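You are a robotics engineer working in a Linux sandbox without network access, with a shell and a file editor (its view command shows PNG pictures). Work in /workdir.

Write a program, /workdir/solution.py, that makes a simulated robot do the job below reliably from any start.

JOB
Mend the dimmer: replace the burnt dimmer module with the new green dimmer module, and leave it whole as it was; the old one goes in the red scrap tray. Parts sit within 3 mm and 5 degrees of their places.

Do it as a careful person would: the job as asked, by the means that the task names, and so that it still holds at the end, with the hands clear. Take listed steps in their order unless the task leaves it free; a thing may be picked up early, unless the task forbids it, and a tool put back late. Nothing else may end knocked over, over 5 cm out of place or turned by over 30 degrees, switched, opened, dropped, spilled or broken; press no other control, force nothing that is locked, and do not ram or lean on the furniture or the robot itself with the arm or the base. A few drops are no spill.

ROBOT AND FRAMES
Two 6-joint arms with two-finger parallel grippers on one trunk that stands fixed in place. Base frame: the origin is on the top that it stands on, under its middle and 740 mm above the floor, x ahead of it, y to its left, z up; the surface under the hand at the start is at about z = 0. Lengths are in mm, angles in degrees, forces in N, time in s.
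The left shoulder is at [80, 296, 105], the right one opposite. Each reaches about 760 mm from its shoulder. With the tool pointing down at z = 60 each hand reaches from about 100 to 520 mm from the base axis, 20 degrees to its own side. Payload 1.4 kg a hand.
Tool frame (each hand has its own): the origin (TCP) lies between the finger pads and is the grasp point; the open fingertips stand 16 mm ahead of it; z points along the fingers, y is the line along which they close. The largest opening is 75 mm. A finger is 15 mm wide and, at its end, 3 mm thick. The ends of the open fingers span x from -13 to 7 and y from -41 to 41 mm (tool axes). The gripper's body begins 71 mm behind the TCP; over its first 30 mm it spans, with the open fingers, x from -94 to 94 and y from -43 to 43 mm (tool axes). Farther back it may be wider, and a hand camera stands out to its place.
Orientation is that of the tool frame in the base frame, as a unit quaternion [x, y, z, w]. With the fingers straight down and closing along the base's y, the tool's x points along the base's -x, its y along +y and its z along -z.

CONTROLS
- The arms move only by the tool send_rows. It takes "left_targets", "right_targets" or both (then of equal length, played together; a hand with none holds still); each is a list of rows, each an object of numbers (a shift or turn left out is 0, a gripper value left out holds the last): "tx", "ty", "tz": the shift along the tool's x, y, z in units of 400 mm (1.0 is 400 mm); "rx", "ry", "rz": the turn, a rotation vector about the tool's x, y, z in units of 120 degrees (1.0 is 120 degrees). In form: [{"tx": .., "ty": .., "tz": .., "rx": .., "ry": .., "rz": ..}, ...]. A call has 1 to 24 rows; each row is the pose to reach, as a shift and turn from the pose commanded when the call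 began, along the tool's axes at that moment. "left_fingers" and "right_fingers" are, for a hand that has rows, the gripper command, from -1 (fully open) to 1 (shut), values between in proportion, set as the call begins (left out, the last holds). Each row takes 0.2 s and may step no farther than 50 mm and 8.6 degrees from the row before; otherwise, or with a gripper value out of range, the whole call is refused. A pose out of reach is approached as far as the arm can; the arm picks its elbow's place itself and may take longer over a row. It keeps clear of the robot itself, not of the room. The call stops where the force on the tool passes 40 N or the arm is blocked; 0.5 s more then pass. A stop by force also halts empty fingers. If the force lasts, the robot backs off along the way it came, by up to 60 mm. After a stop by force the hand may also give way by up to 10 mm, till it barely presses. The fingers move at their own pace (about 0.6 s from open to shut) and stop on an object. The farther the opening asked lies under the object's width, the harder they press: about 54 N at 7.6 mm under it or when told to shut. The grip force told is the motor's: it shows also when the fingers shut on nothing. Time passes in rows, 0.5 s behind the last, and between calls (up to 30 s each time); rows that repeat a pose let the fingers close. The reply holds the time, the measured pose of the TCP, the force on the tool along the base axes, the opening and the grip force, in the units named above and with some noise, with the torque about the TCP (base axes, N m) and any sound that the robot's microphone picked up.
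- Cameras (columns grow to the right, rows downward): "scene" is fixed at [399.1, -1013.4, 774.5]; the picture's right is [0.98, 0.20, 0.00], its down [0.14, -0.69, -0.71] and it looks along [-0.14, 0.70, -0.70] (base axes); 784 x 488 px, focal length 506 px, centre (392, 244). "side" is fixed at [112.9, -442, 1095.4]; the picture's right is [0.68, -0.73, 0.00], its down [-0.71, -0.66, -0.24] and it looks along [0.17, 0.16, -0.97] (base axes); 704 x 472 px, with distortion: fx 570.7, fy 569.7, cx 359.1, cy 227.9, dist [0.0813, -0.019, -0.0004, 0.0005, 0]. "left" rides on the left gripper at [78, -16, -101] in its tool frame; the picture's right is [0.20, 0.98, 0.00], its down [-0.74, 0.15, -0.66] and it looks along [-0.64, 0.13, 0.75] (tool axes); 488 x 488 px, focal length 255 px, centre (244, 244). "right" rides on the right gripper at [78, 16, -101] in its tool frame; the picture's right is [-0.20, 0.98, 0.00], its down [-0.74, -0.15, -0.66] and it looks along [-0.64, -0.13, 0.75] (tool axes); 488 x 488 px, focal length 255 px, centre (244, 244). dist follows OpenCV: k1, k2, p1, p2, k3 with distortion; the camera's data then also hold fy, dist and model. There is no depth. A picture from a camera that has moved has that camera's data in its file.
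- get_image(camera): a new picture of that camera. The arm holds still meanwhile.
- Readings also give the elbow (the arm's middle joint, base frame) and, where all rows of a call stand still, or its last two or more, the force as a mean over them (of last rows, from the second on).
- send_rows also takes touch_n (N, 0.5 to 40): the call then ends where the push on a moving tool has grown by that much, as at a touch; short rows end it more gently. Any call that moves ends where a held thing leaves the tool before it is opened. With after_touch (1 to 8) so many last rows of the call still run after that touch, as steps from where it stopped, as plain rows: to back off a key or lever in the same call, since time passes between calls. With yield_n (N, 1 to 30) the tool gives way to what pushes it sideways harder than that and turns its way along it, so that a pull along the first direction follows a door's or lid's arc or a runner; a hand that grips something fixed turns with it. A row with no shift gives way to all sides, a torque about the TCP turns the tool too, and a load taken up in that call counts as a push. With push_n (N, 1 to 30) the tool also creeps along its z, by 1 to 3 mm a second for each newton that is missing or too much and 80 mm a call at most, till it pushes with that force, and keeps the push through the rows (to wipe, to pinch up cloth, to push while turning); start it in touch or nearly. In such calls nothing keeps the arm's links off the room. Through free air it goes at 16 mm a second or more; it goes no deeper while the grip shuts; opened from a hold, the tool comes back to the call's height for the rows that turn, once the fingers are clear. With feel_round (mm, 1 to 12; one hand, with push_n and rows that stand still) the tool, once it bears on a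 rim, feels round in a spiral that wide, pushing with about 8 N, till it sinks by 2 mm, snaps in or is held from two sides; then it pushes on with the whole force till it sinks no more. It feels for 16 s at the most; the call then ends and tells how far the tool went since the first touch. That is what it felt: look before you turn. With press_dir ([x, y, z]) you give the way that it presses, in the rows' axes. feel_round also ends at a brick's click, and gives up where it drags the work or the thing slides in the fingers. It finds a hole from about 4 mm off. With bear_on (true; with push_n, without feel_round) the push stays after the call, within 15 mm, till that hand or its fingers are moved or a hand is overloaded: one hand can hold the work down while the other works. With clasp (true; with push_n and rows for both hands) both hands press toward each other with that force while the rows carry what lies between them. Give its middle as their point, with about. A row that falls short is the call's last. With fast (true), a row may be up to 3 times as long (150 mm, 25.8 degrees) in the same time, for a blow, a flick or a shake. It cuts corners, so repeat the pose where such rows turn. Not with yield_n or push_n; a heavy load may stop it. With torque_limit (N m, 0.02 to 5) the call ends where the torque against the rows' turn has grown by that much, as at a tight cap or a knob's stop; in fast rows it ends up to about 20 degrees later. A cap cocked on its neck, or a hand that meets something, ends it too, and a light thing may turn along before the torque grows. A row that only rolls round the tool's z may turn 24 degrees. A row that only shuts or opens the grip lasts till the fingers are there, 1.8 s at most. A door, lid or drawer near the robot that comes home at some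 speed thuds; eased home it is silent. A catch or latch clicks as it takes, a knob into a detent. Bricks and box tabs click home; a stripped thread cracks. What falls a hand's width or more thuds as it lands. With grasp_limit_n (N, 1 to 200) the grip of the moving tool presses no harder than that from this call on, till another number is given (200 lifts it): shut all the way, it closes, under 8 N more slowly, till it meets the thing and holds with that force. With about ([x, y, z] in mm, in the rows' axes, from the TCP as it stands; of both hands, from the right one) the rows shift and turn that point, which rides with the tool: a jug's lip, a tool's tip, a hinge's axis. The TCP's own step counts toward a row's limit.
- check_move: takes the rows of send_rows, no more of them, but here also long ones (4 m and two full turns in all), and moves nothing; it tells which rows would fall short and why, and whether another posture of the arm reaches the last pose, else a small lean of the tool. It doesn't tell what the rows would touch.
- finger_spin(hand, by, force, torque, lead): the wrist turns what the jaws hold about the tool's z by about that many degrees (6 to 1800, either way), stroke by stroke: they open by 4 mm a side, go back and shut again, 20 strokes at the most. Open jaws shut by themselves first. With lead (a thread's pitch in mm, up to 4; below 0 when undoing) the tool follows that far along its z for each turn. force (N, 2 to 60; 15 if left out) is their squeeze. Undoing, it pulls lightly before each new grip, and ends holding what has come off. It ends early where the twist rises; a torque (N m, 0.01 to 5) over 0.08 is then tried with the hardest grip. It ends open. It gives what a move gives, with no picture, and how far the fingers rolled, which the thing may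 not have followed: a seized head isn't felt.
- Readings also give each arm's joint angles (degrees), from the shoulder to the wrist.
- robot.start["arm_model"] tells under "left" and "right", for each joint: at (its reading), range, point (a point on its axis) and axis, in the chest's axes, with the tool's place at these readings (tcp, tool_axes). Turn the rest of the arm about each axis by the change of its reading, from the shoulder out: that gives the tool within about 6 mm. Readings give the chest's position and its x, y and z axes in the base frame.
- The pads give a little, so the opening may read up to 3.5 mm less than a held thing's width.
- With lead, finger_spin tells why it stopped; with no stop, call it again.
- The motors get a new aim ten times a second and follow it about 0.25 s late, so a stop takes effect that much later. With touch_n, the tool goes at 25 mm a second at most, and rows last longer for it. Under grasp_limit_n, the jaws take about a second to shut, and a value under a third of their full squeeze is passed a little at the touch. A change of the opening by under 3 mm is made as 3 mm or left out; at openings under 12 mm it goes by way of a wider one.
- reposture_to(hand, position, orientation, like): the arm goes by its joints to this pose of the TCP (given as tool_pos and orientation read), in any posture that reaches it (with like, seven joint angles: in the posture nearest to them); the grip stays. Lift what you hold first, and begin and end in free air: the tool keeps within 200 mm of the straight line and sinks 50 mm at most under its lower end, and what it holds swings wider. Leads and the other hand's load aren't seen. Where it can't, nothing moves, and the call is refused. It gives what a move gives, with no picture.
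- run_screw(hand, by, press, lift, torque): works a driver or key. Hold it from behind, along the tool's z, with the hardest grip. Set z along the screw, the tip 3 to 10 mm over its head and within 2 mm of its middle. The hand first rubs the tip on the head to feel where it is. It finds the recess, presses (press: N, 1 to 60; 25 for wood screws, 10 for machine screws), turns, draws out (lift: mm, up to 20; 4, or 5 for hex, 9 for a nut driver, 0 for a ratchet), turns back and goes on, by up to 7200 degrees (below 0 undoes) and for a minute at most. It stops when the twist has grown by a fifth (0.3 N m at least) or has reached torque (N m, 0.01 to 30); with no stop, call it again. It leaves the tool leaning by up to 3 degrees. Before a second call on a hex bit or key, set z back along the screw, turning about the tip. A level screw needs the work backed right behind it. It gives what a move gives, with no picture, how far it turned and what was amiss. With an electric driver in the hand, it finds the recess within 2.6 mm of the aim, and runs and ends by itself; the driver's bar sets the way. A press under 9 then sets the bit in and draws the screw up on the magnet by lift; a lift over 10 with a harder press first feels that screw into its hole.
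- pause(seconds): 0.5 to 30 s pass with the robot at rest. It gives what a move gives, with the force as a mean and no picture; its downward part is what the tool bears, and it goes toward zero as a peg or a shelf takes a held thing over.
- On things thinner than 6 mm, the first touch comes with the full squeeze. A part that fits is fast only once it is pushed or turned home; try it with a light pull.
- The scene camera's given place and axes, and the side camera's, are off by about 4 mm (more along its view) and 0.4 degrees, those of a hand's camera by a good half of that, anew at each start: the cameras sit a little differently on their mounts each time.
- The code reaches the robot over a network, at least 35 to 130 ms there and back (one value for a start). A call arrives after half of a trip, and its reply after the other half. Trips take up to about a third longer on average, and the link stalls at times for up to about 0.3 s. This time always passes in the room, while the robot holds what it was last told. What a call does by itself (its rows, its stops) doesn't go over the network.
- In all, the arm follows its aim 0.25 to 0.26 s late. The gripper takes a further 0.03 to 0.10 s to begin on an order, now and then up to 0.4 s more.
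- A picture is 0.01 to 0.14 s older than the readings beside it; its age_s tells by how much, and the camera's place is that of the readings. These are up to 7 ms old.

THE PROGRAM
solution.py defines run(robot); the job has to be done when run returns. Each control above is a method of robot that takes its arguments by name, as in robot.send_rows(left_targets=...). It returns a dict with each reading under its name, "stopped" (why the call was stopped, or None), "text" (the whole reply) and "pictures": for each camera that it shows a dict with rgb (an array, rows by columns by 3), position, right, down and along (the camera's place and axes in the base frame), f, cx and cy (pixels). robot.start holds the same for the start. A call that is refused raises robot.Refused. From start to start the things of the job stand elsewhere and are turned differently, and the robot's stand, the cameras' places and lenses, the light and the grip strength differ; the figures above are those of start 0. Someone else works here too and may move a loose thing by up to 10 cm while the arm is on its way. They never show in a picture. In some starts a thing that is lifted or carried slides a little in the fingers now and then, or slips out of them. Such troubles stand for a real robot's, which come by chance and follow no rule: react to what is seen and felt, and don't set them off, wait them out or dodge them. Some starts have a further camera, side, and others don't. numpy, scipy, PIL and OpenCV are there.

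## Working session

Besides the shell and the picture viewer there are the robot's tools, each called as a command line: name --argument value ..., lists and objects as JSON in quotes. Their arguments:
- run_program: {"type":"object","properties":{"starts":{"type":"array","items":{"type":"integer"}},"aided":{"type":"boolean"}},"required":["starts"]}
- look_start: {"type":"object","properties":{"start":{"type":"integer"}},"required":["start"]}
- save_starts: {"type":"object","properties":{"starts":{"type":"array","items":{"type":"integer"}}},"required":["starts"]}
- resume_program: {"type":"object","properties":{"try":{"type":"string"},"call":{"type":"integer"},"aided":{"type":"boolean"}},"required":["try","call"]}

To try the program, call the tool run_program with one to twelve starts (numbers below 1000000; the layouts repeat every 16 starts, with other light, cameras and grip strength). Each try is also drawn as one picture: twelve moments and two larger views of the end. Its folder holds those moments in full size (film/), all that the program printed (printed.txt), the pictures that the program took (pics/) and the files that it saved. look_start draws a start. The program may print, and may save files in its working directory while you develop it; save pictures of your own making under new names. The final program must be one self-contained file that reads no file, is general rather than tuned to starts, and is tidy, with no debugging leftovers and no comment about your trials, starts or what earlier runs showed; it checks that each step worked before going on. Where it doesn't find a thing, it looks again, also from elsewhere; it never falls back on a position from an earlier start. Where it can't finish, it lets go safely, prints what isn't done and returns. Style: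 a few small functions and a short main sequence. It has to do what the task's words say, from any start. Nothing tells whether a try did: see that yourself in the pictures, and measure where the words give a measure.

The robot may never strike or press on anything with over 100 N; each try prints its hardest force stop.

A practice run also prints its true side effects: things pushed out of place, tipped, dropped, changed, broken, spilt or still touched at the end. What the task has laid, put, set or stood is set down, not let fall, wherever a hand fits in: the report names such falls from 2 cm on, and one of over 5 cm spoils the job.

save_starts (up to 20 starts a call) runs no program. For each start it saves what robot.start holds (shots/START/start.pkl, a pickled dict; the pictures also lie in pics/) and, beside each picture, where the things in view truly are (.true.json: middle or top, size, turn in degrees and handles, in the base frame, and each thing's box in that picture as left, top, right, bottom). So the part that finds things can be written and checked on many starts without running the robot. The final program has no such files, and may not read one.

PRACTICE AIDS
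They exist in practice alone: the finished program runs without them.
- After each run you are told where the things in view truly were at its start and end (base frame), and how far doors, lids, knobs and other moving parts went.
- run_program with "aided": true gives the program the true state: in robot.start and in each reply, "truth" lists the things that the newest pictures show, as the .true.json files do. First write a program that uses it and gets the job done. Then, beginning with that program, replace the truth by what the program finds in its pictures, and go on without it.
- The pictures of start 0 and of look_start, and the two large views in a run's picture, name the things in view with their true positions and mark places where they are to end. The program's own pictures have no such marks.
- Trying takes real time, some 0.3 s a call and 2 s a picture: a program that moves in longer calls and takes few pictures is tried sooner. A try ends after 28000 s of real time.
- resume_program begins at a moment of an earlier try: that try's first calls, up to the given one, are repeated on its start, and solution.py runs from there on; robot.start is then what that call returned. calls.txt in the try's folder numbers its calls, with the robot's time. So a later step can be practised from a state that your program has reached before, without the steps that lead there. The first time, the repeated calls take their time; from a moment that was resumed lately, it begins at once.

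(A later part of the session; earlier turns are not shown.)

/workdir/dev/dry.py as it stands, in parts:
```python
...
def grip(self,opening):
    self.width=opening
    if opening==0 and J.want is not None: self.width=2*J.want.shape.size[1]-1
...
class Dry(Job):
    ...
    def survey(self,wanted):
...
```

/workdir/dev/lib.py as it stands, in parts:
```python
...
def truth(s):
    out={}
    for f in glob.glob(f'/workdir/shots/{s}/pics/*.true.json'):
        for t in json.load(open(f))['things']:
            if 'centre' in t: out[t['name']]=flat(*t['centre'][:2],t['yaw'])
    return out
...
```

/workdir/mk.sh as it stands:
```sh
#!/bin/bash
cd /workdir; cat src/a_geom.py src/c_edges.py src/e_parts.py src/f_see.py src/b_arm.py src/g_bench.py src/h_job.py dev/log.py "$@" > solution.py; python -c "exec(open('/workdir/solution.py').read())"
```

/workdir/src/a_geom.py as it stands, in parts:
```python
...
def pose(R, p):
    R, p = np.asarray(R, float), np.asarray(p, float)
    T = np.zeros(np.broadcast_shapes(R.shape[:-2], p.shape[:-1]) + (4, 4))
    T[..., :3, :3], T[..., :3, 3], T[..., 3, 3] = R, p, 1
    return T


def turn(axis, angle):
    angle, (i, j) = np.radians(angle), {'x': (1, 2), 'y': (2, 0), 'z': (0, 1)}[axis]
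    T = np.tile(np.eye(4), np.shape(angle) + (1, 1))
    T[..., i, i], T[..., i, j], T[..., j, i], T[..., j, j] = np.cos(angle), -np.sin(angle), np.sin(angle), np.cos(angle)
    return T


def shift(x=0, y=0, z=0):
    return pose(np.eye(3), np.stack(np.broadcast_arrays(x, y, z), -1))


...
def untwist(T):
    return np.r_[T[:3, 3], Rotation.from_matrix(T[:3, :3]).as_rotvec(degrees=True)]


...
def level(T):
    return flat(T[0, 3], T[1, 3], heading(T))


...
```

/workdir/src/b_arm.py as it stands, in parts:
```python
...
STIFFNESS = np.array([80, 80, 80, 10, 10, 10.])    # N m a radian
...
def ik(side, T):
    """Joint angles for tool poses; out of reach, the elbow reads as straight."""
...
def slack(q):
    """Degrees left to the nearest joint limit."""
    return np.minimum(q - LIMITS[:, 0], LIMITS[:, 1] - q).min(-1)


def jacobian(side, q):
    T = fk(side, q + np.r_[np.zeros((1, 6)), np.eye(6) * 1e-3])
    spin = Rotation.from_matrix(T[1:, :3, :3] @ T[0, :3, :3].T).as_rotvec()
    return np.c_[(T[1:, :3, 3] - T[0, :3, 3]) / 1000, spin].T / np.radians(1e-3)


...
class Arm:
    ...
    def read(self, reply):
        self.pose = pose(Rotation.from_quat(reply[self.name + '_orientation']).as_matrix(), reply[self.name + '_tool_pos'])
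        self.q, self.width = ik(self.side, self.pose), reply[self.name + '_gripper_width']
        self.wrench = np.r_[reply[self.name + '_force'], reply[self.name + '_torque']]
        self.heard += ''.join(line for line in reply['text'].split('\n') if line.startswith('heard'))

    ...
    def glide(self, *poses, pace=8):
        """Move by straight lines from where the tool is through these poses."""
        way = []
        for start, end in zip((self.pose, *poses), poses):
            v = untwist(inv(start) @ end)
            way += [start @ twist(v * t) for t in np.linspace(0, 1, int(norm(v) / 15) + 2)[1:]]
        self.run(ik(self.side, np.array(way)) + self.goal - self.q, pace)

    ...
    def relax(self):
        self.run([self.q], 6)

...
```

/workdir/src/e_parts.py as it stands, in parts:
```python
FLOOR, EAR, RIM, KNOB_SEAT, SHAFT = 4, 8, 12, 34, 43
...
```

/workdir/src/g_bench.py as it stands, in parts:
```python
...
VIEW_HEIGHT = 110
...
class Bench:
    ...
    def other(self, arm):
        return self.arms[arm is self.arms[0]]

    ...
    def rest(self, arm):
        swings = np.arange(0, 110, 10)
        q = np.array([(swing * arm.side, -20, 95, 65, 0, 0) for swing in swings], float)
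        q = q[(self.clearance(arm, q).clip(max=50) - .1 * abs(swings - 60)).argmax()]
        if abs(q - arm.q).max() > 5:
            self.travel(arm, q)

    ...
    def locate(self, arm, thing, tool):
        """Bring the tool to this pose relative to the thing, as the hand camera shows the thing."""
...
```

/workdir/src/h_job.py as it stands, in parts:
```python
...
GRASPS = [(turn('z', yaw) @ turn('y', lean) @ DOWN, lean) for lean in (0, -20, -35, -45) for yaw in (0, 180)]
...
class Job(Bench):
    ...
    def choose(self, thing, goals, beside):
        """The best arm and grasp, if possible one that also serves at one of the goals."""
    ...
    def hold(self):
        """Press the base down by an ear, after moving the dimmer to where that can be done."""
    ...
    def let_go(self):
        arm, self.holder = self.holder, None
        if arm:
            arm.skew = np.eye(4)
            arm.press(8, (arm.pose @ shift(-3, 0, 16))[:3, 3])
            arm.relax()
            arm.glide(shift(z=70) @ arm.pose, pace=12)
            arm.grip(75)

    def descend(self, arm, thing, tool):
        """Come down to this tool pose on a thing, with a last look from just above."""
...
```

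View /workdir/runs/025_start12/film.png

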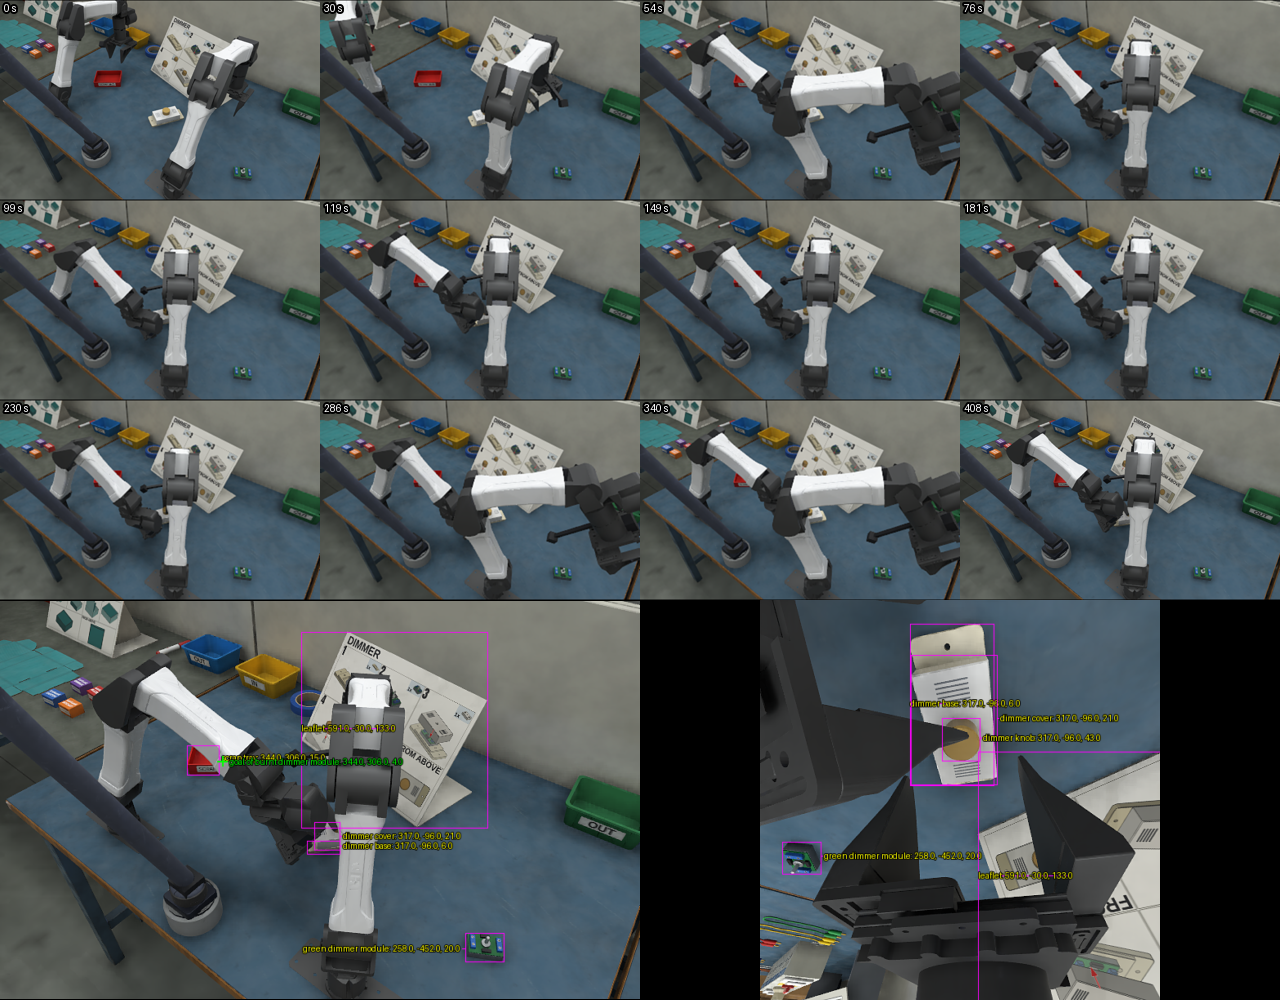

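```bash
cd /workdir; ls runs old dev; grep -l "pop" runs/*/printed.txt; for r in $(grep -l "pop" runs/*/printed.txt | tail -4); do echo == $r; grep -n -B14 -A2 "pop" $r | cut -c1-200 | head -60; done
```

```text
dev:
ba.py
dry.py
e1.py
e10.py
e11.py
e12.py
e13.py
e14.py
e15.py
e16.py
e17.py
e2.py
e3.py
e4.py
e5.py
e6.py
e7.py
e8.py
e9.py
fit0.py
kin0.py
lib.py
log.py
mont.py
pk.py
t1.py
t10.py
t11.py
t12.py
t13.py
t14.py
t15.py
t16.py
t17.py
t18.py
t19.py
t2.py
t3.py
t4.py
t5.py
t6.py
t7.py
t8.py
t9.py
x2.py
xlib.py

old:
d_room.py
src_v1

runs:
002_start8
003_start8
005_start12
006_start12
007_start12
008_start6
009_start5
010_start12
011_start12
012_start12
013_start5
014_start12
015_start12
016_start12
017_start12
018_start12
019_start12
020_start12
021_start12
022_start12
023_start12
024_start12
025_start12
runs/007_start12/printed.txt
runs/010_start12/printed.txt
runs/011_start12/printed.txt
== runs/007_start12/printed.txt
3- t 39.9 p [251.5 -63.9  23.9] eul [  54.83   -0.37 -128.39] F [-18.0, 14.6, 25.5] w 0.0 39.9 stop None []
4- t 41.4 p [323.5 -88.1  52.5] eul [  1.05   0.09 -34.55] F [1.5, -3.5, -0.7] w 31.0 52.5 stop None []
5-         L [255.4, -67.8, 23.3] [-17.4, 14.3, 25.1]
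6-       base [324. -92.   6.] y-32.0 t0 | green module [ 258. -452.   20.] y-61.0 t0 | cover [324. -92.  21.] y-32.0 t0 | knob [324. -92.  43.] y-33.0 t0
7- t 43.1 p [328.  -91.4  54. ] eul [  0.81  -1.07 -34.7 ] F [1.6, -4.7, -4.3] w 31.0 51.7 stop None []
8-         L [260.2, -72.1, 24.2] [-12.9, 11.1, 23.7]
9-       base [330. -96.   7.] y-32.0 t1 | green module [ 258. -452.   20.] y-61.0 t0 | cover [330. -95.  22.] y-32.0 t1 | knob [330. -95.  44.] y-33.0 t1
10- t 44.7 p [332.2 -92.2  56.5] eul [  0.54  -1.75 -34.45] F [1.8, -3.8, -7.4] w 31.0 52.1 stop None []
11-         L [263.8, -75.3, 27.2] [-8.3, 7.2, 19.6]
12-       base [336. -97.  10.] y-30.0 t3 | green module [ 258. -452.   20.] y-61.0 t0 | cover [335. -96.  25.] y-30.0 t3 | knob [334. -96.  47.] y-32.0 t3
13- t 46.2 p [333.3 -91.5  61.3] eul [  0.72  -1.94 -34.45] F [-0.8, -4.0, -10.2] w 31.0 52.2 stop None []
14-         L [266.0, -76.8, 28.0] [-6.2, 5.6, 18.3]
15-       base [339. -97.  15.] y-28.0 t7 | green module [ 258. -452.   20.] y-61.0 t0 | cover [337. -96.  29.] y-28.0 t7 | knob [335. -95.  51.] y-32.0 t7
16- t 47.9 p [322.6 -87.5  80.9] eul [  0.28   1.41 -34.44] F [-0.6, -0.6, -1.4] w 31.0 51.9 stop None []
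17:     ['heard: pop']
18-         L [266.8, -77.8, 26.1] [-5.8, 5.3, 17.1]
19-       base [340. -98.   6.] y-28.0 t0 | green module [ 258. -452.   20.] y-61.0 t0 | cover [340. -98.  21.] y-28.0 t0 | knob [323. -90.  71.] y-31.0 t3
== runs/010_start12/printed.txt
23-       base [313. -82.   6.] y-32.0 t0 | green module [ 258. -452.   20.] y-61.0 t0 | cover [313. -82.  21.] y-32.0 t0 | knob [313. -82.  43.] y-32.0 t0
24- t 36.6 p [311.8 -78.   52.5] eul [  1.21   1.56 -33.12] F [-2.7, -1.1, -0.1] w 31.0 51.7 stop None []
25-         L [240.8, -58.6, 20.2] [0.8, -1.1, 25.6]
26-       base [313. -82.   6.] y-32.0 t0 | green module [ 258. -452.   20.] y-61.0 t0 | cover [313. -82.  21.] y-32.0 t0 | knob [313. -82.  43.] y-32.0 t0
27- t 38.2 p [311.2 -78.4  52.6] eul [  0.96   1.6  -33.23] F [-2.6, -1.3, -4.9] w 31.0 51.2 stop None []
28-         L [240.8, -58.6, 20.2] [0.6, -1.2, 25.2]
29-       base [313. -82.   6.] y-32.0 t0 | green module [ 258. -452.   20.] y-61.0 t0 | cover [313. -82.  21.] y-32.0 t0 | knob [313. -82.  43.] y-32.0 t0
30- t 39.8 p [310.9 -78.7  52.9] eul [  0.81   1.68 -33.23] F [-4.6, -0.6, -8.5] w 31.0 51.8 stop None []
31-         L [240.8, -58.6, 20.2] [0.8, -1.4, 24.6]
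32-       base [313. -82.   6.] y-32.0 t0 | green module [ 258. -452.   20.] y-61.0 t0 | cover [313. -82.  21.] y-32.0 t0 | knob [313. -82.  43.] y-32.0 t0
33- t 41.4 p [310.  -78.4  54.8] eul [  0.53   1.83 -33.13] F [-3.6, -2.0, -12.0] w 31.0 52.4 stop None []
34-         L [240.7, -58.4, 20.5] [0.9, -0.5, 25.6]
35-       base [313. -81.   8.] y-32.0 t1 | green module [ 258. -452.   20.] y-61.0 t0 | cover [312. -81.  22.] y-32.0 t1 | knob [312. -81.  45.] y-32.0 t1
36- t 43.2 p [313.3 -77.6  68.6] eul [  0.7    1.65 -33.23] F [0.1, 0.4, -0.8] w 31.0 52.2 stop None []
37:     ['heard: pop']
38-         L [240.5, -58.4, 20.2] [0.6, -1.3, 25.2]
39-       base [312. -81.   6.] y-32.0 t0 | green module [ 258. -452.   20.] y-61.0 t0 | cover [312. -81.  21.] y-32.0 t0 | knob [315. -80.  58.] y-32.0 t2
== runs/011_start12/printed.txt
2- t 56.8 p [314.5 -73.8  62.2] eul [  2.22   1.76 -33.94] F [-0.7, 0.4, 0.9] w 74.9 0.0 stop None []
3- t 57.6 p [312.  -75.5  56.3] eul [  1.57   1.92 -33.94] F [1.1, 0.7, 0.9] w 74.9 0.1 stop None []
4-   q 0.86   tool in part [  1.38  -0.76  59.08  -0.69   0.34 179.73] part [312.25 -74.88  -2.8    1.35  -2.31 146.27]
5- t 59.3 p [312.9 -75.6  31.4] eul [  1.45   1.52 -33.81] F [0.7, 0.9, 0.3] w 74.9 0.0 stop None []
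6- t 60.1 p [313.1 -75.7  28.8] eul [  1.6    1.44 -33.7 ] F [1.1, 0.9, 1.2] w 74.9 0.0 stop None []
7- t 61.8 p [312.3 -77.3  28. ] eul [  0.97   1.13 -33.71] F [-1.1, -0.6, 1.9] w 58.1 51.9 stop None []
8-       base [312. -81.   6.] y-32.0 t0 | green module [ 258. -452.   20.] y-61.0 t0 | cover [312. -81.  21.] y-32.0 t0 | knob [ 329. -200.    9.] y-33.0 t0 | burnt module [313. -81.  24.] y-32.0 t0
9- t 63.6 p [312.  -77.7  28.3] eul [  0.94   1.24 -33.71] F [-0.7, -1.5, -1.4] w 58.1 51.8 stop None []
10-       base [312. -81.   6.] y-32.0 t0 | green module [ 258. -452.   20.] y-61.0 t0 | cover [312. -81.  21.] y-32.0 t0 | knob [ 329. -200.    9.] y-33.0 t0 | burnt module [313. -81.  24.] y-32.0 t0
11- t 65.4 p [311.6 -78.6  28.3] eul [  0.72   1.18 -33.71] F [-3.2, 0.4, -5.1] w 58.1 52.0 stop None []
12-       base [312. -81.   6.] y-32.0 t0 | green module [ 258. -452.   20.] y-61.0 t0 | cover [312. -81.  21.] y-32.0 t0 | knob [ 329. -200.    9.] y-33.0 t0 | burnt module [313. -81.  24.] y-32.0 t0
13- t 66.9 p [311.3 -78.2  28.9] eul [  0.5    1.11 -33.46] F [-3.4, -1.5, -9.5] w 58.1 51.9 stop None []
14-       base [313. -81.   6.] y-32.0 t0 | green module [ 258. -452.   20.] y-61.0 t0 | cover [313. -81.  21.] y-32.0 t0 | knob [ 329. -200.    9.] y-33.0 t0 | burnt module [313. -81.  24.] y-32.0 t0
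15- t 68.7 p [311.2 -78.5  39.6] eul [ -0.32   1.46 -33.47] F [0.1, -0.4, -2.0] w 58.1 51.9 stop None []
16:     ['heard: pop']
17-       base [313. -81.   6.] y-32.0 t0 | green module [ 258. -452.   20.] y-61.0 t0 | cover [312. -82.  32.] y-32.0 t1 | knob [ 329. -200.    9.] y-33.0 t0 | burnt module [313. -81.  24.] y-32.0 t0
18- t 69.7 p [310.6 -79.3  48.7] eul [ -0.57   1.5  -33.61] F [0.3, 0.5, -0.7] w 58.1 51.8 stop None []
```

```bash
cd /workdir; cat > dev/log.py <<'E'


import pickle as _pk, base64 as _b64
np.set_printoptions(precision=2, suppress=True, linewidth=200)
_N = [0]; _S = dict(calls=0, truth=None, clock=0, fresh=False)
def log(*a, picture=None):
    tag = ''
    if picture:
        p, shape, W = picture; tag = f'[p{_N[0]}]'
        _pk.dump(dict(data=p.data, pose=p.pose, clear=np.packbits(p.clear), W=W, rim=shape.rim, marks=shape.marks, solids=shape.solids, size=shape.size, colour=shape.colour), open(f'p{_N[0]}.pkl', 'wb')); _N[0] += 1
    if a[0] == 'STEP': tag += f" call {_S['calls']} t {_S['clock']}"
    print(*[round(x, 2) if isinstance(x, float) else x for x in a], tag)
def tru():
    if _S['truth']:
        print('      true:', ' | '.join(f"{t['name'].replace('dimmer ', '')} {np.round(t['centre']).astype(int)} y{t['yaw']:.0f} t{t.get('tilt', 0)}" for t in _S['truth'] if 'dimmer' in t['name'] and 'centre' in t))
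class Spy:
    def __init__(s, robot): s.r, s.start, s.Refused = robot, robot.start, robot.Refused
    def __getattr__(s, name):
        def call(**k):
            _S['calls'] += 1
            rep = getattr(s.r, name)(**k); _S['clock'] = rep.get('clock', _S['clock'])
            t = rep.get('truth')
            if t: _S['truth'] = t['things'] if isinstance(t, dict) else t
            extra = [l for l in rep['text'].split('\n') if l.startswith('heard')]
            if extra or rep['stopped']: print('      !!', _S['calls'], name, extra, rep['stopped'])
            return rep
        return call
_run = run
def run(robot): _run(Spy(robot))
E
cat > dev/e20.py <<'E'

def run(robot):
    job = Job(Spy(robot)); job.survey([job.tray, job.dimmer, job.new]); job.hold()
    arm = job.other(job.holder); d = job.dimmer
    ear = np.sign(job.ear[0, 3]); log('ear', job.ear[:3, 3], 'call', _S['calls'])
    _, grasp = job.choose(job.knob, level(d.pose)[None], [])
    for name, g in (('knob along', shift(z=KNOB_SEAT) @ grasp), ('cover', shift(z=EAR + 3) @ grasp),
                    ('knob across', max((turn('z', a) @ shift(z=KNOB_SEAT) @ grasp for a in (90, -90)), key=lambda g: slack(ik(arm.side, d.pose @ g))))):
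        print('==', name, slack(ik(arm.side, d.pose @ g)))
        job.locate(arm, d, shift(z=VIEW_HEIGHT - g[2, 3]) @ g)
        job.descend(arm, d, g)
        arm.grip(0); start, q0 = arm.pose, arm.goal
        for M in (.2, .4, .6, .8, 1, 1.2, 1.4, 1.6):
            W = np.r_[0, 0, 0, -ear * M * d.pose[:3, 1]]
            arm.run([q0 + np.degrees(jacobian(arm.side, arm.q).T @ W / STIFFNESS)], 6)
            v = untwist(inv(d.pose) @ arm.pose @ inv(start) @ d.pose)
            log(M, (inv(d.pose) @ arm.pose)[:3, 3], v[3:], arm.wrench, arm.width); tru()
            if abs(v[4]) > 5: break
        arm.relax(); arm.grip(75); arm.glide(shift(z=80) @ arm.pose)
E
./mk.sh dev/e20.py
```

```text
(no output)
```

run_program --starts '[12]' --aided true

```text
start 12: the program ran to its end; ended at 158 s after 81 calls; force stops 0; side effects: dim base is still touched; picture: runs/026_start12/film.png
truly, at the start (base frame, mm): dimmer base middle [313.0, -82.0, 6.0], turned -32.0 degrees; green dimmer module middle [258.0, -452.0, 20.0], turned -61.0 degrees; dimmer cover middle [313.0, -82.0, 21.0], turned -32.0 degrees; dimmer knob middle [313.0, -82.0, 43.0], turned -32.0 degrees; red scrap tray top [344.0, 306.0, 4.0], turned -51.0 degrees; scrap tray middle [344.0, 306.0, 15.0], turned -51.0 degrees; masking tape middle [698.0, 290.0, 13.0], turned -6.0 degrees; leaflet middle [591.0, -30.0, 133.0], turned -104.0 degrees; bench bin middle [718.0, 470.0, 30.0], turned -92.0 degrees; bench bin middle [718.0, -530.0, 30.0], turned -88.0 degrees
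truly, at the end (base frame, mm): dimmer base middle [312.0, -82.0, 6.0], turned -32.0 degrees; green dimmer module middle [258.0, -452.0, 20.0], turned -61.0 degrees; dimmer cover middle [312.0, -82.0, 21.0], turned -32.0 degrees; dimmer knob middle [312.0, -82.0, 43.0], turned -34.0 degrees; red scrap tray top [344.0, 306.0, 4.0], turned -51.0 degrees; leaflet middle [591.0, -30.0, 133.0], turned -104.0 degrees; scrap tray middle [344.0, 306.0, 15.0], turned -51.0 degrees
 1.71  0.2 ] [ 2.4  -1.6   1.3  -0.68 -0.26  0.18] 58.3 
      true: base [312 -82   6] y-33 t0 | green module [ 258 -452   20] y-61 t0 | cover [312 -82  21] y-33 t0 | knob [312 -82  43] y-34 t0
1.6 [-2.58 -1.23 31.01] [-0.13  2.    0.2 ] [ 3.8  -0.8   1.7  -0.85 -0.23  0.23] 58.3 
      true: base [312 -82   6] y-33 t0 | green module [ 258 -452   20] y-61 t0 | cover [312 -82  21] y-33 t0 | knob [312 -82  43] y-34 t0
== knob across 23.36454002919234
  travel right spread 20 least 29.27 ends 36.81 
  spot dimmer 0.91 [306.86 -76.12   2.49   1.66   1.95 -33.67] [p9]
  spot dimmer 0.94 [309.08 -76.48   2.73   2.1    2.17 -33.91] [p10]
  descend miss [-1.25 -4.5  -3.01 -0.01 -0.46  0.64] 
0.2 [-0.66 -1.03 53.63] [-0.15  0.21 -0.01] [ 1.3   0.3   2.3  -0.07 -0.06  0.06] 31.0 
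      true: base [312 -82   6] y-33 t0 | green module [ 258 -452   20] y-61 t0 | cover [312 -82  21] y-33 t0 | knob [312 -82  43] y-34 t0
0.4 [-0.94 -1.34 53.73] [-0.3   0.42 -0.01] [ 0.5  -1.2   1.4  -0.08 -0.17  0.03] 31.0 
      true: base [312 -82   6] y-33 t0 | green module [ 258 -452   20] y-61 t0 | cover [312 -82  21] y-33 t0 | knob [312 -82  43] y-34 t0
0.6 [-1.16 -1.36 53.72] [-0.19  0.62 -0.17] [ 1.3   0.5   1.7  -0.3  -0.36  0.05] 31.0 
      true: base [312 -82   6] y-33 t0 | green module [ 258 -452   20] y-61 t0 | cover [312 -82  21] y-33 t0 | knob [312 -82  43] y-34 t0
0.8 [-1.8  -1.31 53.69] [-0.13  0.72 -0.17] [ 1.1   0.    1.2  -0.36 -0.52  0.06] 31.0 
      true: base [312 -82   6] y-33 t0 | green module [ 258 -452   20] y-61 t0 | cover [312 -82  21] y-33 t0 | knob [312 -82  43] y-34 t0
1 [-2.08 -1.26 53.77] [-0.18  0.88 -0.01] [ 0.7   0.    1.2  -0.38 -0.53  0.05] 31.0 
      true: base [312 -82   6] y-33 t0 | green module [ 258 -452   20] y-61 t0 | cover [312 -82  21] y-33 t0 | knob [312 -82  43] y-34 t0
1.2 [-2.16 -1.31 53.67] [-0.23  1.03 -0.02] [-0.2  -2.4   0.7  -0.4  -0.62  0.01] 31.0 
      true: base [312 -82   6] y-33 t0 | green module [ 258 -452   20] y-61 t0 | cover [312 -82  21] y-33 t0 | knob [312 -82  43] y-34 t0
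1.4 [-2.44 -1.26 53.75] [-0.07  1.33 -0.02] [ 2.9  -0.3   0.7  -0.46 -0.56  0.03] 31.0 
      true: base [312 -82   6] y-33 t0 | green module [ 258 -452   20] y-61 t0 | cover [312 -82  21] y-33 t0 | knob [312 -82  43] y-34 t0
1.6 [-2.53 -1.31 53.75] [ 0.    1.95 -0.38] [ 3.   -0.3   2.   -0.47 -0.69  0.  ] 31.0 
      true: base [312 -82   6] y-33 t0 | green module [ 258 -452   20] y-61 t0 | cover [312 -82  21] y-33 t0 | knob [312 -82  43] y-34 t0
```

```bash
cd /workdir; grep -v "true:" runs/026_start12/printed.txt | sed -n 18,70p
```

```text
  spot dimmer 0.93 [296.31 -98.99  -1.53  -2.65   0.17 -34.1 ] [p3]
hold [-1.03 -0.38 -1.46  0.6  -0.39  0.33] [ 0.1   3.5  29.4  -0.16 -0.32  0.05] 
ear [-72.51  -3.78  21.58] call 27 
choose knob [(-22, 'right'), (-68, 'right')] 
== knob along 24.567006118191124
  travel right spread 20 least 40.69 ends 40.69 
  spot dimmer 0.93 [310.68 -77.11   3.31   1.23   1.11 -33.67] [p4]
  travel right spread 20 least 31.22 ends 31.22 
  spot dimmer 1.0 [312.08 -77.34   3.05   1.63   0.94 -33.77] [p5]
  descend miss [-0.68  4.99 -2.45 -1.5   0.17  0.23] 
  spot dimmer 1.0 [312.25 -76.86   3.82   1.75   0.98 -33.9 ] [p6]
  descend miss [-1.66 -1.95  0.86  0.4  -0.54  0.1 ] 
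0.2 [-0.51 -0.58 54.81] [-0.13  0.44 -0.01] [ 0.7  -0.2   2.   -0.16 -0.04  0.04] 30.7 
0.4 [-0.9  -0.72 54.8 ] [-0.17  0.55 -0.01] [ 1.4  -0.7   3.1  -0.22 -0.05  0.07] 30.7 
0.6 [-1.23 -0.94 54.8 ] [-0.04  0.94 -0.23] [ 2.1   0.4   2.3  -0.34  0.01  0.05] 30.7 
0.8 [-1.76 -1.05 54.79] [-0.03  1.3  -0.38] [ 1.7  -1.4   1.8  -0.29 -0.02  0.08] 30.7 
1 [-1.76 -1.05 54.99] [ 0.09  1.69 -0.6 ] [ 3.2  -0.4   2.   -0.42  0.09  0.04] 30.7 
1.2 [-2.15 -1.19 55.08] [ 0.06  1.8  -0.6 ] [ 5.8  -0.3   2.8  -0.46  0.09  0.04] 30.7 
1.4 [-2.24 -1.24 55.08] [ 0.23  2.45 -0.86] [ 3.5  -1.8   1.8  -0.39  0.04  0.04] 30.7 
1.6 [-2.32 -1.3  55.18] [ 0.16  2.67 -1.01] [ 4.   -2.3   2.1  -0.4   0.02  0.04] 30.7 
== cover 30.771405729293626
  travel right spread 20 least 36.27 ends 36.27 
  spot dimmer 0.92 [310.63 -75.51   2.86   1.67   1.12 -33.63] [p7]
  spot dimmer 0.98 [312.01 -77.52   3.06   1.62   1.1  -33.92] [p8]
  descend miss [-3.5  -0.52  0.83 -0.34 -0.44  0.41] 
0.2 [-0.52 -1.06 30.66] [-0.1   0.33 -0.  ] [ 0.4  -0.7   0.8  -0.08 -0.09  0.05] 58.3 
0.4 [-0.88 -1.06 30.75] [-0.13  0.44 -0.01] [ 1.5  -0.6   1.9  -0.16 -0.16  0.09] 58.3 
0.6 [-1.41 -0.81 30.73] [-0.17  0.55  0.1 ] [-0.6  -1.4   0.7  -0.32 -0.38  0.09] 58.3 
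0.8 [-1.52 -1.01 30.74] [-0.31  0.62  0.1 ] [ 0.9  -1.    1.6  -0.3  -0.44  0.11] 58.3 
1 [-1.74 -1.04 30.73] [-0.24  0.77  0.1 ] [ 0.7  -1.5   0.4  -0.39 -0.47  0.12] 58.3 
1.2 [-2.07 -1.26 30.83] [-0.19  1.02  0.1 ] [ 0.8  -0.6   1.4  -0.6  -0.27  0.22] 58.3 
1.4 [-2.49 -1.17 30.91] [-0.29  1.71  0.2 ] [ 2.4  -1.6   1.3  -0.68 -0.26  0.18] 58.3 
1.6 [-2.58 -1.23 31.01] [-0.13  2.    0.2 ] [ 3.8  -0.8   1.7  -0.85 -0.23  0.23] 58.3 
== knob across 23.36454002919234
  travel right spread 20 least 29.27 ends 36.81 
  spot dimmer 0.91 [306.86 -76.12   2.49   1.66   1.95 -33.67] [p9]
  spot dimmer 0.94 [309.08 -76.48   2.73   2.1    2.17 -33.91] [p10]
  descend miss [-1.25 -4.5  -3.01 -0.01 -0.46  0.64] 
0.2 [-0.66 -1.03 53.63] [-0.15  0.21 -0.01] [ 1.3   0.3   2.3  -0.07 -0.06  0.06] 31.0 
0.4 [-0.94 -1.34 53.73] [-0.3   0.42 -0.01] [ 0.5  -1.2   1.4  -0.08 -0.17  0.03] 31.0 
0.6 [-1.16 -1.36 53.72] [-0.19  0.62 -0.17] [ 1.3   0.5   1.7  -0.3  -0.36  0.05] 31.0 
0.8 [-1.8  -1.31 53.69] [-0.13  0.72 -0.17] [ 1.1   0.    1.2  -0.36 -0.52  0.06] 31.0 
1 [-2.08 -1.26 53.77] [-0.18  0.88 -0.01] [ 0.7   0.    1.2  -0.38 -0.53  0.05] 31.0 
1.2 [-2.16 -1.31 53.67] [-0.23  1.03 -0.02] [-0.2  -2.4   0.7  -0.4  -0.62  0.01] 31.0 
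1.4 [-2.44 -1.26 53.75] [-0.07  1.33 -0.02] [ 2.9  -0.3   0.7  -0.46 -0.56  0.03] 31.0 
1.6 [-2.53 -1.31 53.75] [ 0.    1.95 -0.38] [ 3.   -0.3   2.   -0.47 -0.69  0.  ] 31.0 
```

```bash
cd /workdir; python - <<'E'
import re
p='src/h_job.py'; s=open(p).read()
s=s.replace("""        arm, self.holder = self.holder, None
        if arm:
            arm.skew = np.eye(4)
""","""        arm = self.holder
        if arm:
            self.rest(self.other(arm))
            self.holder, arm.skew = None, np.eye(4)
""")
open(p,'w').write(s)
E
python - <<'E'
exec(open('/workdir/dev/lib.py').read())
for n in range(16):
    t=truth(n)
    for nm,z in (('dimmer base',32),('green dimmer module',26)):
        out=[]
        for side in (1,-1):
            for g,lean in GRASPS[:4]:
                T=t[nm]@shift(z=z)@g
                out.append([round(float(slack(ik(side,shift(z=h)@T)))) for h in (0,110-z)])
        print(n,nm[:6],out)
E
```

```text
0 dimmer [[-1, -3], [-55, -55], [-1, -1], [-56, -56], [1, -15], [-19, -19], [35, 17], [-25, -31]]
0 green  [[-1, -8], [-31, -31], [-1, -1], [-35, -35], [36, 16], [-25, -25], [35, 29], [-35, -35]]
1 dimmer [[33, 14], [33, 14], [22, 11], [25, 12], [-42, -42], [-6, -13], [-45, -45], [32, 8]]
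1 green  [[26, 8], [-1, -1], [42, 23], [-10, -10], [-60, -60], [32, 13], [-60, -60], [51, 36]]
2 dimmer [[34, 16], [-10, -10], [38, 27], [-23, -23], [-5, -12], [-4, -10], [-16, -22], [-1, -2]]
2 green  [[-57, -57], [35, 16], [-59, -59], [39, 34], [27, 9], [-40, -40], [52, 34], [-44, -44]]
3 dimmer [[-3, -10], [-33, -33], [-1, -1], [-37, -37], [27, 12], [33, 13], [7, 5], [33, 14]]
3 green  [[-4, -12], [-6, -14], [-1, -4], [-16, -23], [-15, -15], [29, 11], [-24, -24], [48, 30]]
4 dimmer [[13, 13], [34, 16], [-2, -2], [41, 22], [-30, -30], [-5, -12], [-35, -35], [22, -1]]
4 green  [[33, 14], [4, 4], [44, 25], [-7, -7], [-55, -55], [21, 2], [-56, -56], [51, 33]]
5 dimmer [[-2, -8], [-13, -13], [-1, -1], [-18, -23], [34, 16], [-44, -44], [33, 30], [-49, -49]]
5 green  [[-1, -4], [-38, -38], [-1, -1], [-41, -41], [27, 9], [-1, -1], [42, 24], [-10, -10]]
6 dimmer [[-5, -12], [-9, -15], [-1, -2], [-19, -26], [-21, -21], [34, 15], [-34, -34], [31, 26]]
6 green  [[-1, -7], [-1, -8], [-1, -5], [-5, -12], [-8, -8], [35, 16], [-20, -20], [45, 28]]
7 dimmer [[8, -16], [-20, -20], [38, 20], [-26, -32], [-25, -25], [33, 16], [-34, -34], [44, 32]]
7 green  [[-1, -6], [-1, -7], [-1, -1], [-10, -15], [33, 14], [-38, -38], [49, 34], [-44, -44]]
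8 dimmer [[-4, -11], [-8, -13], [-1, -1], [-18, -24], [-3, -3], [32, 15], [-15, -15], [46, 27]]
8 green  [[-56, -56], [-1, -5], [-57, -57], [-1, -1], [-19, -19], [27, 8], [-27, -27], [48, 30]]
9 dimmer [[24, 6], [-43, -43], [51, 33], [-47, -47], [16, 16], [33, 15], [4, 4], [39, 21]]
9 green  [[-1, -7], [-1, -7], [-1, -1], [-10, -16], [14, 14], [36, 16], [0, 0], [42, 22]]
10 dimmer [[-6, -14], [-10, -16], [23, -3], [-20, -28], [-6, -6], [20, 2], [-15, -15], [39, 22]]
10 green  [[13, -16], [14, -17], [13, -17], [10, -18], [-40, -40], [35, 16], [-46, -46], [37, 32]]
11 dimmer [[-3, -9], [-10, -11], [-1, -1], [-17, -23], [7, 7], [31, 14], [-4, -4], [41, 24]]
11 green  [[-25, -25], [-1, -6], [-30, -30], [-1, -1], [-44, -44], [15, -9], [-47, -47], [47, 29]]
12 dimmer [[4, -15], [-35, -35], [41, 23], [-40, -40], [30, 13], [18, 15], [36, 19], [7, 5]]
12 green  [[-1, -5], [-47, -47], [-1, -1], [-49, -49], [35, 16], [-34, -34], [40, 32], [-41, -41]]
13 dimmer [[31, 14], [-31, -31], [52, 33], [-38, -38], [-2, -8], [-21, -21], [-1, -1], [-26, -26]]
13 green  [[28, 10], [27, 9], [21, 5], [28, 9], [-20, -20], [-1, -5], [-25, -25], [-1, -1]]
14 dimmer [[32, 12], [31, 12], [25, 10], [20, 8], [-56, -56], [-4, -11], [-57, -57], [-1, -1]]
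14 green  [[21, 2], [17, 7], [29, 11], [9, -5], [-5, -13], [-54, -54], [37, 15], [-56, -56]]
15 dimmer [[-4, -11], [-5, -12], [-1, -6], [-13, -20], [25, 8], [-54, -54], [52, 35], [-56, -56]]
15 green  [[-4, -12], [-3, -10], [-14, -21], [-1, -2], [-39, -39], [35, 16], [-45, -45], [37, 32]]
```

```bash
cd /workdir; sed -i "s/for M in (.2, .4, .6, .8, 1, 1.2, 1.4, 1.6)/for M in (1, 1.5, 2, 2.5, 3, 3.5, 4, 4.5)/; s/(('knob along', shift(z=KNOB_SEAT) @ grasp), ('cover'/(('cover'/; s/> 5: break/> 8: break/; s/; tru()$//" dev/e20.py; ./mk.sh dev/e20.py; python dev/dry.py 2>&1 | grep -v "choose\|park" | cut -c1-250
```

```text
== layout 0
trouble: the dimmer is not where it was expected
    station []
    station [(0, array([210., 180.,  40.]), 'right'), (3, array([210., 330., -80.]), 'right'), (18, array([ 390., -270.,  -80.]), 'left'), (10, array([ 300., -210.,  120.]), 'left')]
   rows 1274 sim s 254.8 cpu 2.1 least arm/post/leaflet [ 8.73 53.14 33.34]
== layout 1
    station [(5, array([ 224.,  183., -127.]), 'right'), (22, array([ 224.,  183., -127.]), 'right')]
   rows 1080 sim s 216.0 cpu 1.1 least arm/post/leaflet [12.77 38.94 38.49]
== layout 2
    station [(2, array([284., 252., -55.]), 'right')]
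    station [(17, array([300., 150.,  40.]), 'right'), (19, array([ 300.,  300., -120.]), 'right'), (6, array([ 270., -300.,  -60.]), 'left'), (5, array([ 210.,    0., -140.]), 'left')]
   rows 1387 sim s 277.40000000000003 cpu 1.8 least arm/post/leaflet [ -2.99  -0.16 -43.85]
== layout 3
    station [(19, array([ 238., -284., -100.]), 'left'), (2, array([ 238., -284., -100.]), 'left')]
   rows 1090 sim s 218.0 cpu 0.8 least arm/post/leaflet [13.9  54.07 -1.81]
== layout 4
    station [(6, array([ 275.,  187., -143.]), 'right'), (17, array([ 275.,  187., -143.]), 'right')]
trouble: no place for the burnt module
trouble: no place for the burnt module
trouble: no place for the burnt module
trouble: no place for the burnt module
trouble: no place for the burnt module
not done: put the burnt module in the tray, fit the new module, fit the cover, fit the knob, put the dimmer back
   rows 658 sim s 131.6 cpu 1.3 least arm/post/leaflet [ 17.54  55.37 -26.43]
== layout 5
    station [(-13, array([ 264., -342.,  -26.]), 'left')]
    station [(11, array([240., 120.,  40.]), 'right'), (10, array([ 300.,   60., -140.]), 'right'), (13, array([ 270., -330.,  -80.]), 'left'), (15, array([ 390., -300.,  120.]), 'left')]
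   rows 1397 sim s 279.40000000000003 cpu 1.9 least arm/post/leaflet [10.27 55.37 44.27]
== layout 6
    station [(-6, array([ 229., -214., -121.]), 'left')]
    station [(10, array([240.,   0., -20.]), 'right'), (13, array([ 240.,  -60., -140.]), 'right'), (19, array([ 330., -180.,  -80.]), 'left'), (15, array([270.,   0., 140.]), 'left')]
   rows 1599 sim s 319.8 cpu 1.7 least arm/post/leaflet [ 7.85 40.25 65.94]
== layout 7
    station [(-6, array([ 248., -112., -104.]), 'left')]
    station [(12, array([270., 150.,  60.]), 'right'), (14, array([ 420.,  210., -100.]), 'right'), (19, array([ 300., -180.,  -80.]), 'left'), (18, array([270., -90., 140.]), 'left')]
   rows 1602 sim s 320.40000000000003 cpu 1.9 least arm/post/leaflet [12.2  40.99 14.44]
== layout 8
    station [(2, array([ 337., -217., -112.]), 'left')]
    station [(4, array([240., 300., 100.]), 'right'), (13, array([ 330.,  210., -120.]), 'right'), (19, array([ 360., -270.,  -60.]), 'left'), (18, array([ 330., -240.,  140.]), 'left')]
   rows 1410 sim s 282.0 cpu 1.6 least arm/post/leaflet [12.63 55.37 11.3 ]
== layout 9
    station [(8, array([207., -42., -50.]), 'left'), (2, array([207., -42., -50.]), 'left')]
    station [(18, array([240.,  30.,  20.]), 'right'), (15, array([ 240.,    0., -160.]), 'right'), (20, array([270., -30., -40.]), 'left'), (15, array([270.,   0., 160.]), 'left')]
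   rows 1456 sim s 291.2 cpu 2.7 least arm/post/leaflet [-3.19 29.44 22.26]
== layout 10
    station []
    station [(10, array([330.,  90.,  20.]), 'right'), (18, array([ 330.,  120., -100.]), 'right'), (15, array([330., -30., -40.]), 'left'), (13, array([360., -90., 140.]), 'left')]
   rows 1863 sim s 372.6 cpu 1.9 least arm/post/leaflet [14.24 54.85 39.76]
== layout 11
    station [(7, array([ 372., -249., -109.]), 'left'), (2, array([ 372., -249., -109.]), 'left')]
    station [(2, array([180., 210.,  60.]), 'right'), (6, array([ 240.,  270., -120.]), 'right'), (19, array([ 300., -300.,  -60.]), 'left'), (15, array([ 300., -360.,  100.]), 'left')]
trouble: the new module is not where it was expected
   rows 1358 sim s 271.6 cpu 1.6 least arm/post/leaflet [ 10.34  26.07 -18.25]
== layout 12
    station [(22, array([313., -82., -32.]), 'left'), (6, array([313., -82., -32.]), 'left')]
   rows 1348 sim s 269.6 cpu 1.8 least arm/post/leaflet [ 9.24 54.85 46.86]
== layout 13
    station [(17, array([365., 284.,  24.]), 'right')]
   rows 1099 sim s 219.8 cpu 0.9 least arm/post/leaflet [20.3  37.44 46.93]
== layout 14
    station [(-8, array([ 220.,  228., -112.]), 'right'), (22, array([ 220.,  228., -112.]), 'right')]
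   rows 1143 sim s 228.60000000000002 cpu 0.9 least arm/post/leaflet [14.   48.82 64.92]
== layout 15
    station [(0, array([ 396., -173.,   14.]), 'left')]
    station [(8, array([330., 240.,  40.]), 'right'), (4, array([ 270.,  240., -140.]), 'right'), (15, array([ 330., -150.,  -40.]), 'left'), (12, array([ 390., -120.,  140.]), 'left')]
   rows 1331 sim s 266.2 cpu 1.5 least arm/post/leaflet [ 9.81 49.04 67.22]
```

run_program --starts '[12]' --aided true

```text
start 12: the program ran to its end; ended at 135 s after 62 calls; force stops 0; side effects: dim base is still touched; picture: runs/027_start12/film.png
truly, at the start (base frame, mm): dimmer base middle [313.0, -82.0, 6.0], turned -32.0 degrees; green dimmer module middle [258.0, -452.0, 20.0], turned -61.0 degrees; dimmer cover middle [313.0, -82.0, 21.0], turned -32.0 degrees; dimmer knob middle [313.0, -82.0, 43.0], turned -32.0 degrees; red scrap tray top [344.0, 306.0, 4.0], turned -51.0 degrees; scrap tray middle [344.0, 306.0, 15.0], turned -51.0 degrees; masking tape middle [698.0, 290.0, 13.0], turned -6.0 degrees; leaflet middle [591.0, -30.0, 133.0], turned -104.0 degrees; bench bin middle [718.0, 470.0, 30.0], turned -92.0 degrees; bench bin middle [718.0, -530.0, 30.0], turned -88.0 degrees
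truly, at the end (base frame, mm): dimmer base middle [311.0, -83.0, 6.0], turned -34.0 degrees; green dimmer module middle [258.0, -452.0, 20.0], turned -61.0 degrees; dimmer cover middle [311.0, -83.0, 21.0], turned -34.0 degrees; dimmer knob middle [311.0, -83.0, 43.0], turned -34.0 degrees; red scrap tray top [344.0, 306.0, 4.0], turned -51.0 degrees; leaflet middle [591.0, -30.0, 133.0], turned -104.0 degrees; scrap tray middle [344.0, 306.0, 15.0], turned -51.0 degrees
18.48 
  travel left spread 20 least 18.7 ends 18.7 
  spot dimmer 0.98 [303.73 -99.8   12.35  -1.8   -1.89 -33.43] [p1]
  travel left spread 20 least 14.66 ends 14.66 
  spot dimmer 0.93 [302.07 -98.45  12.69  -2.81  -1.12 -33.56] [p2]
  descend miss [-1.67  0.95 -0.72  0.66 -1.53 -0.7 ] 
  spot dimmer 0.93 [297.09 -97.04  -2.42  -2.28   0.56 -34.05] [p3]
hold [-2.27 -1.02 -1.83  0.88 -0.79 -0.17] [-1.2  -0.4  31.2  -0.19 -0.3   0.03] 
ear [-72.91  -5.1   21.2 ] call 27 
choose knob [(-22, 'right'), (-68, 'right')] 
== cover 29.823171455501416
  travel right spread 20 least 41.78 ends 41.78 
  spot dimmer 0.88 [310.83 -76.87   3.23   1.23   1.28 -33.6 ] [p4]
  travel right spread 20 least 38.66 ends 38.66 
  spot dimmer 0.98 [312.38 -77.87   2.69   1.46   0.99 -33.8 ] [p5]
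  descend miss [-0.29  1.18 -0.21 -0.71 -0.04  0.26] 
1 [-4.5  -0.4  31.33] [-0.39  0.48  0.21] [ 1.4  -0.4   2.3  -0.41 -0.36  0.16] 58.3 
1.5 [-5.28 -0.67 31.51] [-0.23  1.13  0.21] [ 4.5  -0.3   2.6  -0.86 -0.03  0.25] 58.3 
2 [-5.62 -0.89 31.71] [-0.1   1.89  0.2 ] [ 3.6  -1.    2.1  -0.97 -0.19  0.24] 58.3 
2.5 [-5.93 -0.61 31.9 ] [0.14 2.68 0.2 ] [ 7.2  -2.7   1.4  -0.9  -0.08  0.3 ] 58.3 
3 [-6.29 -0.97 32.1 ] [ 0.14  3.88 -0.32] [ 7.8  -3.8   0.1  -0.81 -0.1   0.32] 58.3 
3.5 [-6.58 -1.63 32.4 ] [ 0.27  4.63 -0.57] [ 9.3  -5.    1.2  -0.8  -0.06  0.31] 58.3 
4 [-7.41 -2.18 32.59] [ 0.49  5.89 -1.09] [12.1  -4.8   1.3  -0.81 -0.01  0.4 ] 58.3 
4.5 [-7.95 -2.64 33.19] [ 0.56  6.87 -1.6 ] [13.3  -7.4  -0.5  -0.52 -0.29  0.28] 58.3 
== knob across 23.343015582872823
  travel right spread 20 least 31.04 ends 37.3 
  spot dimmer 0.93 [306.37 -77.02   2.37   1.58   1.94 -35.26] [p6]
  spot dimmer 0.96 [308.26 -77.56   2.88   2.17   2.13 -35.63] [p7]
  descend miss [ 0.91 -3.95 -3.92  0.14 -0.56  0.19] 
1 [-1.77 -1.28 56.35] [-0.25  1.03 -0.12] [ 0.7  -0.9   1.3  -0.37 -0.51  0.01] 30.7 
1.5 [-2.35 -1.33 56.32] [-0.14  2.   -0.12] [ 2.   -1.9   1.   -0.37 -0.64  0.03] 31.0 
2 [-2.87 -1.45 56.4 ] [ 0.08  2.66 -0.23] [ 1.6  -3.    2.4  -0.42 -0.69  0.02] 31.0 
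2.5 [-3.4  -1.58 56.48] [ 0.08  3.18 -0.23] [ 4.1  -4.2   2.5  -0.45 -0.75  0.04] 31.0 
3 [-3.45 -1.35 56.68] [ 0.36  4.46 -0.54] [ 5.8  -4.5   1.6  -0.5  -0.81  0.04] 31.0 
3.5 [-3.9  -1.42 56.86] [ 0.51  5.28 -0.39] [ 7.1  -5.    4.2  -0.54 -0.83 -0.05] 31.2 
4 [-4.48 -1.47 56.83] [ 0.83  6.15 -0.49] [ 8.2  -6.8   4.4  -0.57 -0.87  0.01] 31.2 
4.5 [-4.79 -1.55 57.12] [ 0.89  7.02 -0.7 ] [ 9.2  -7.6   1.9  -0.59 -0.91 -0.03] 31.2
```

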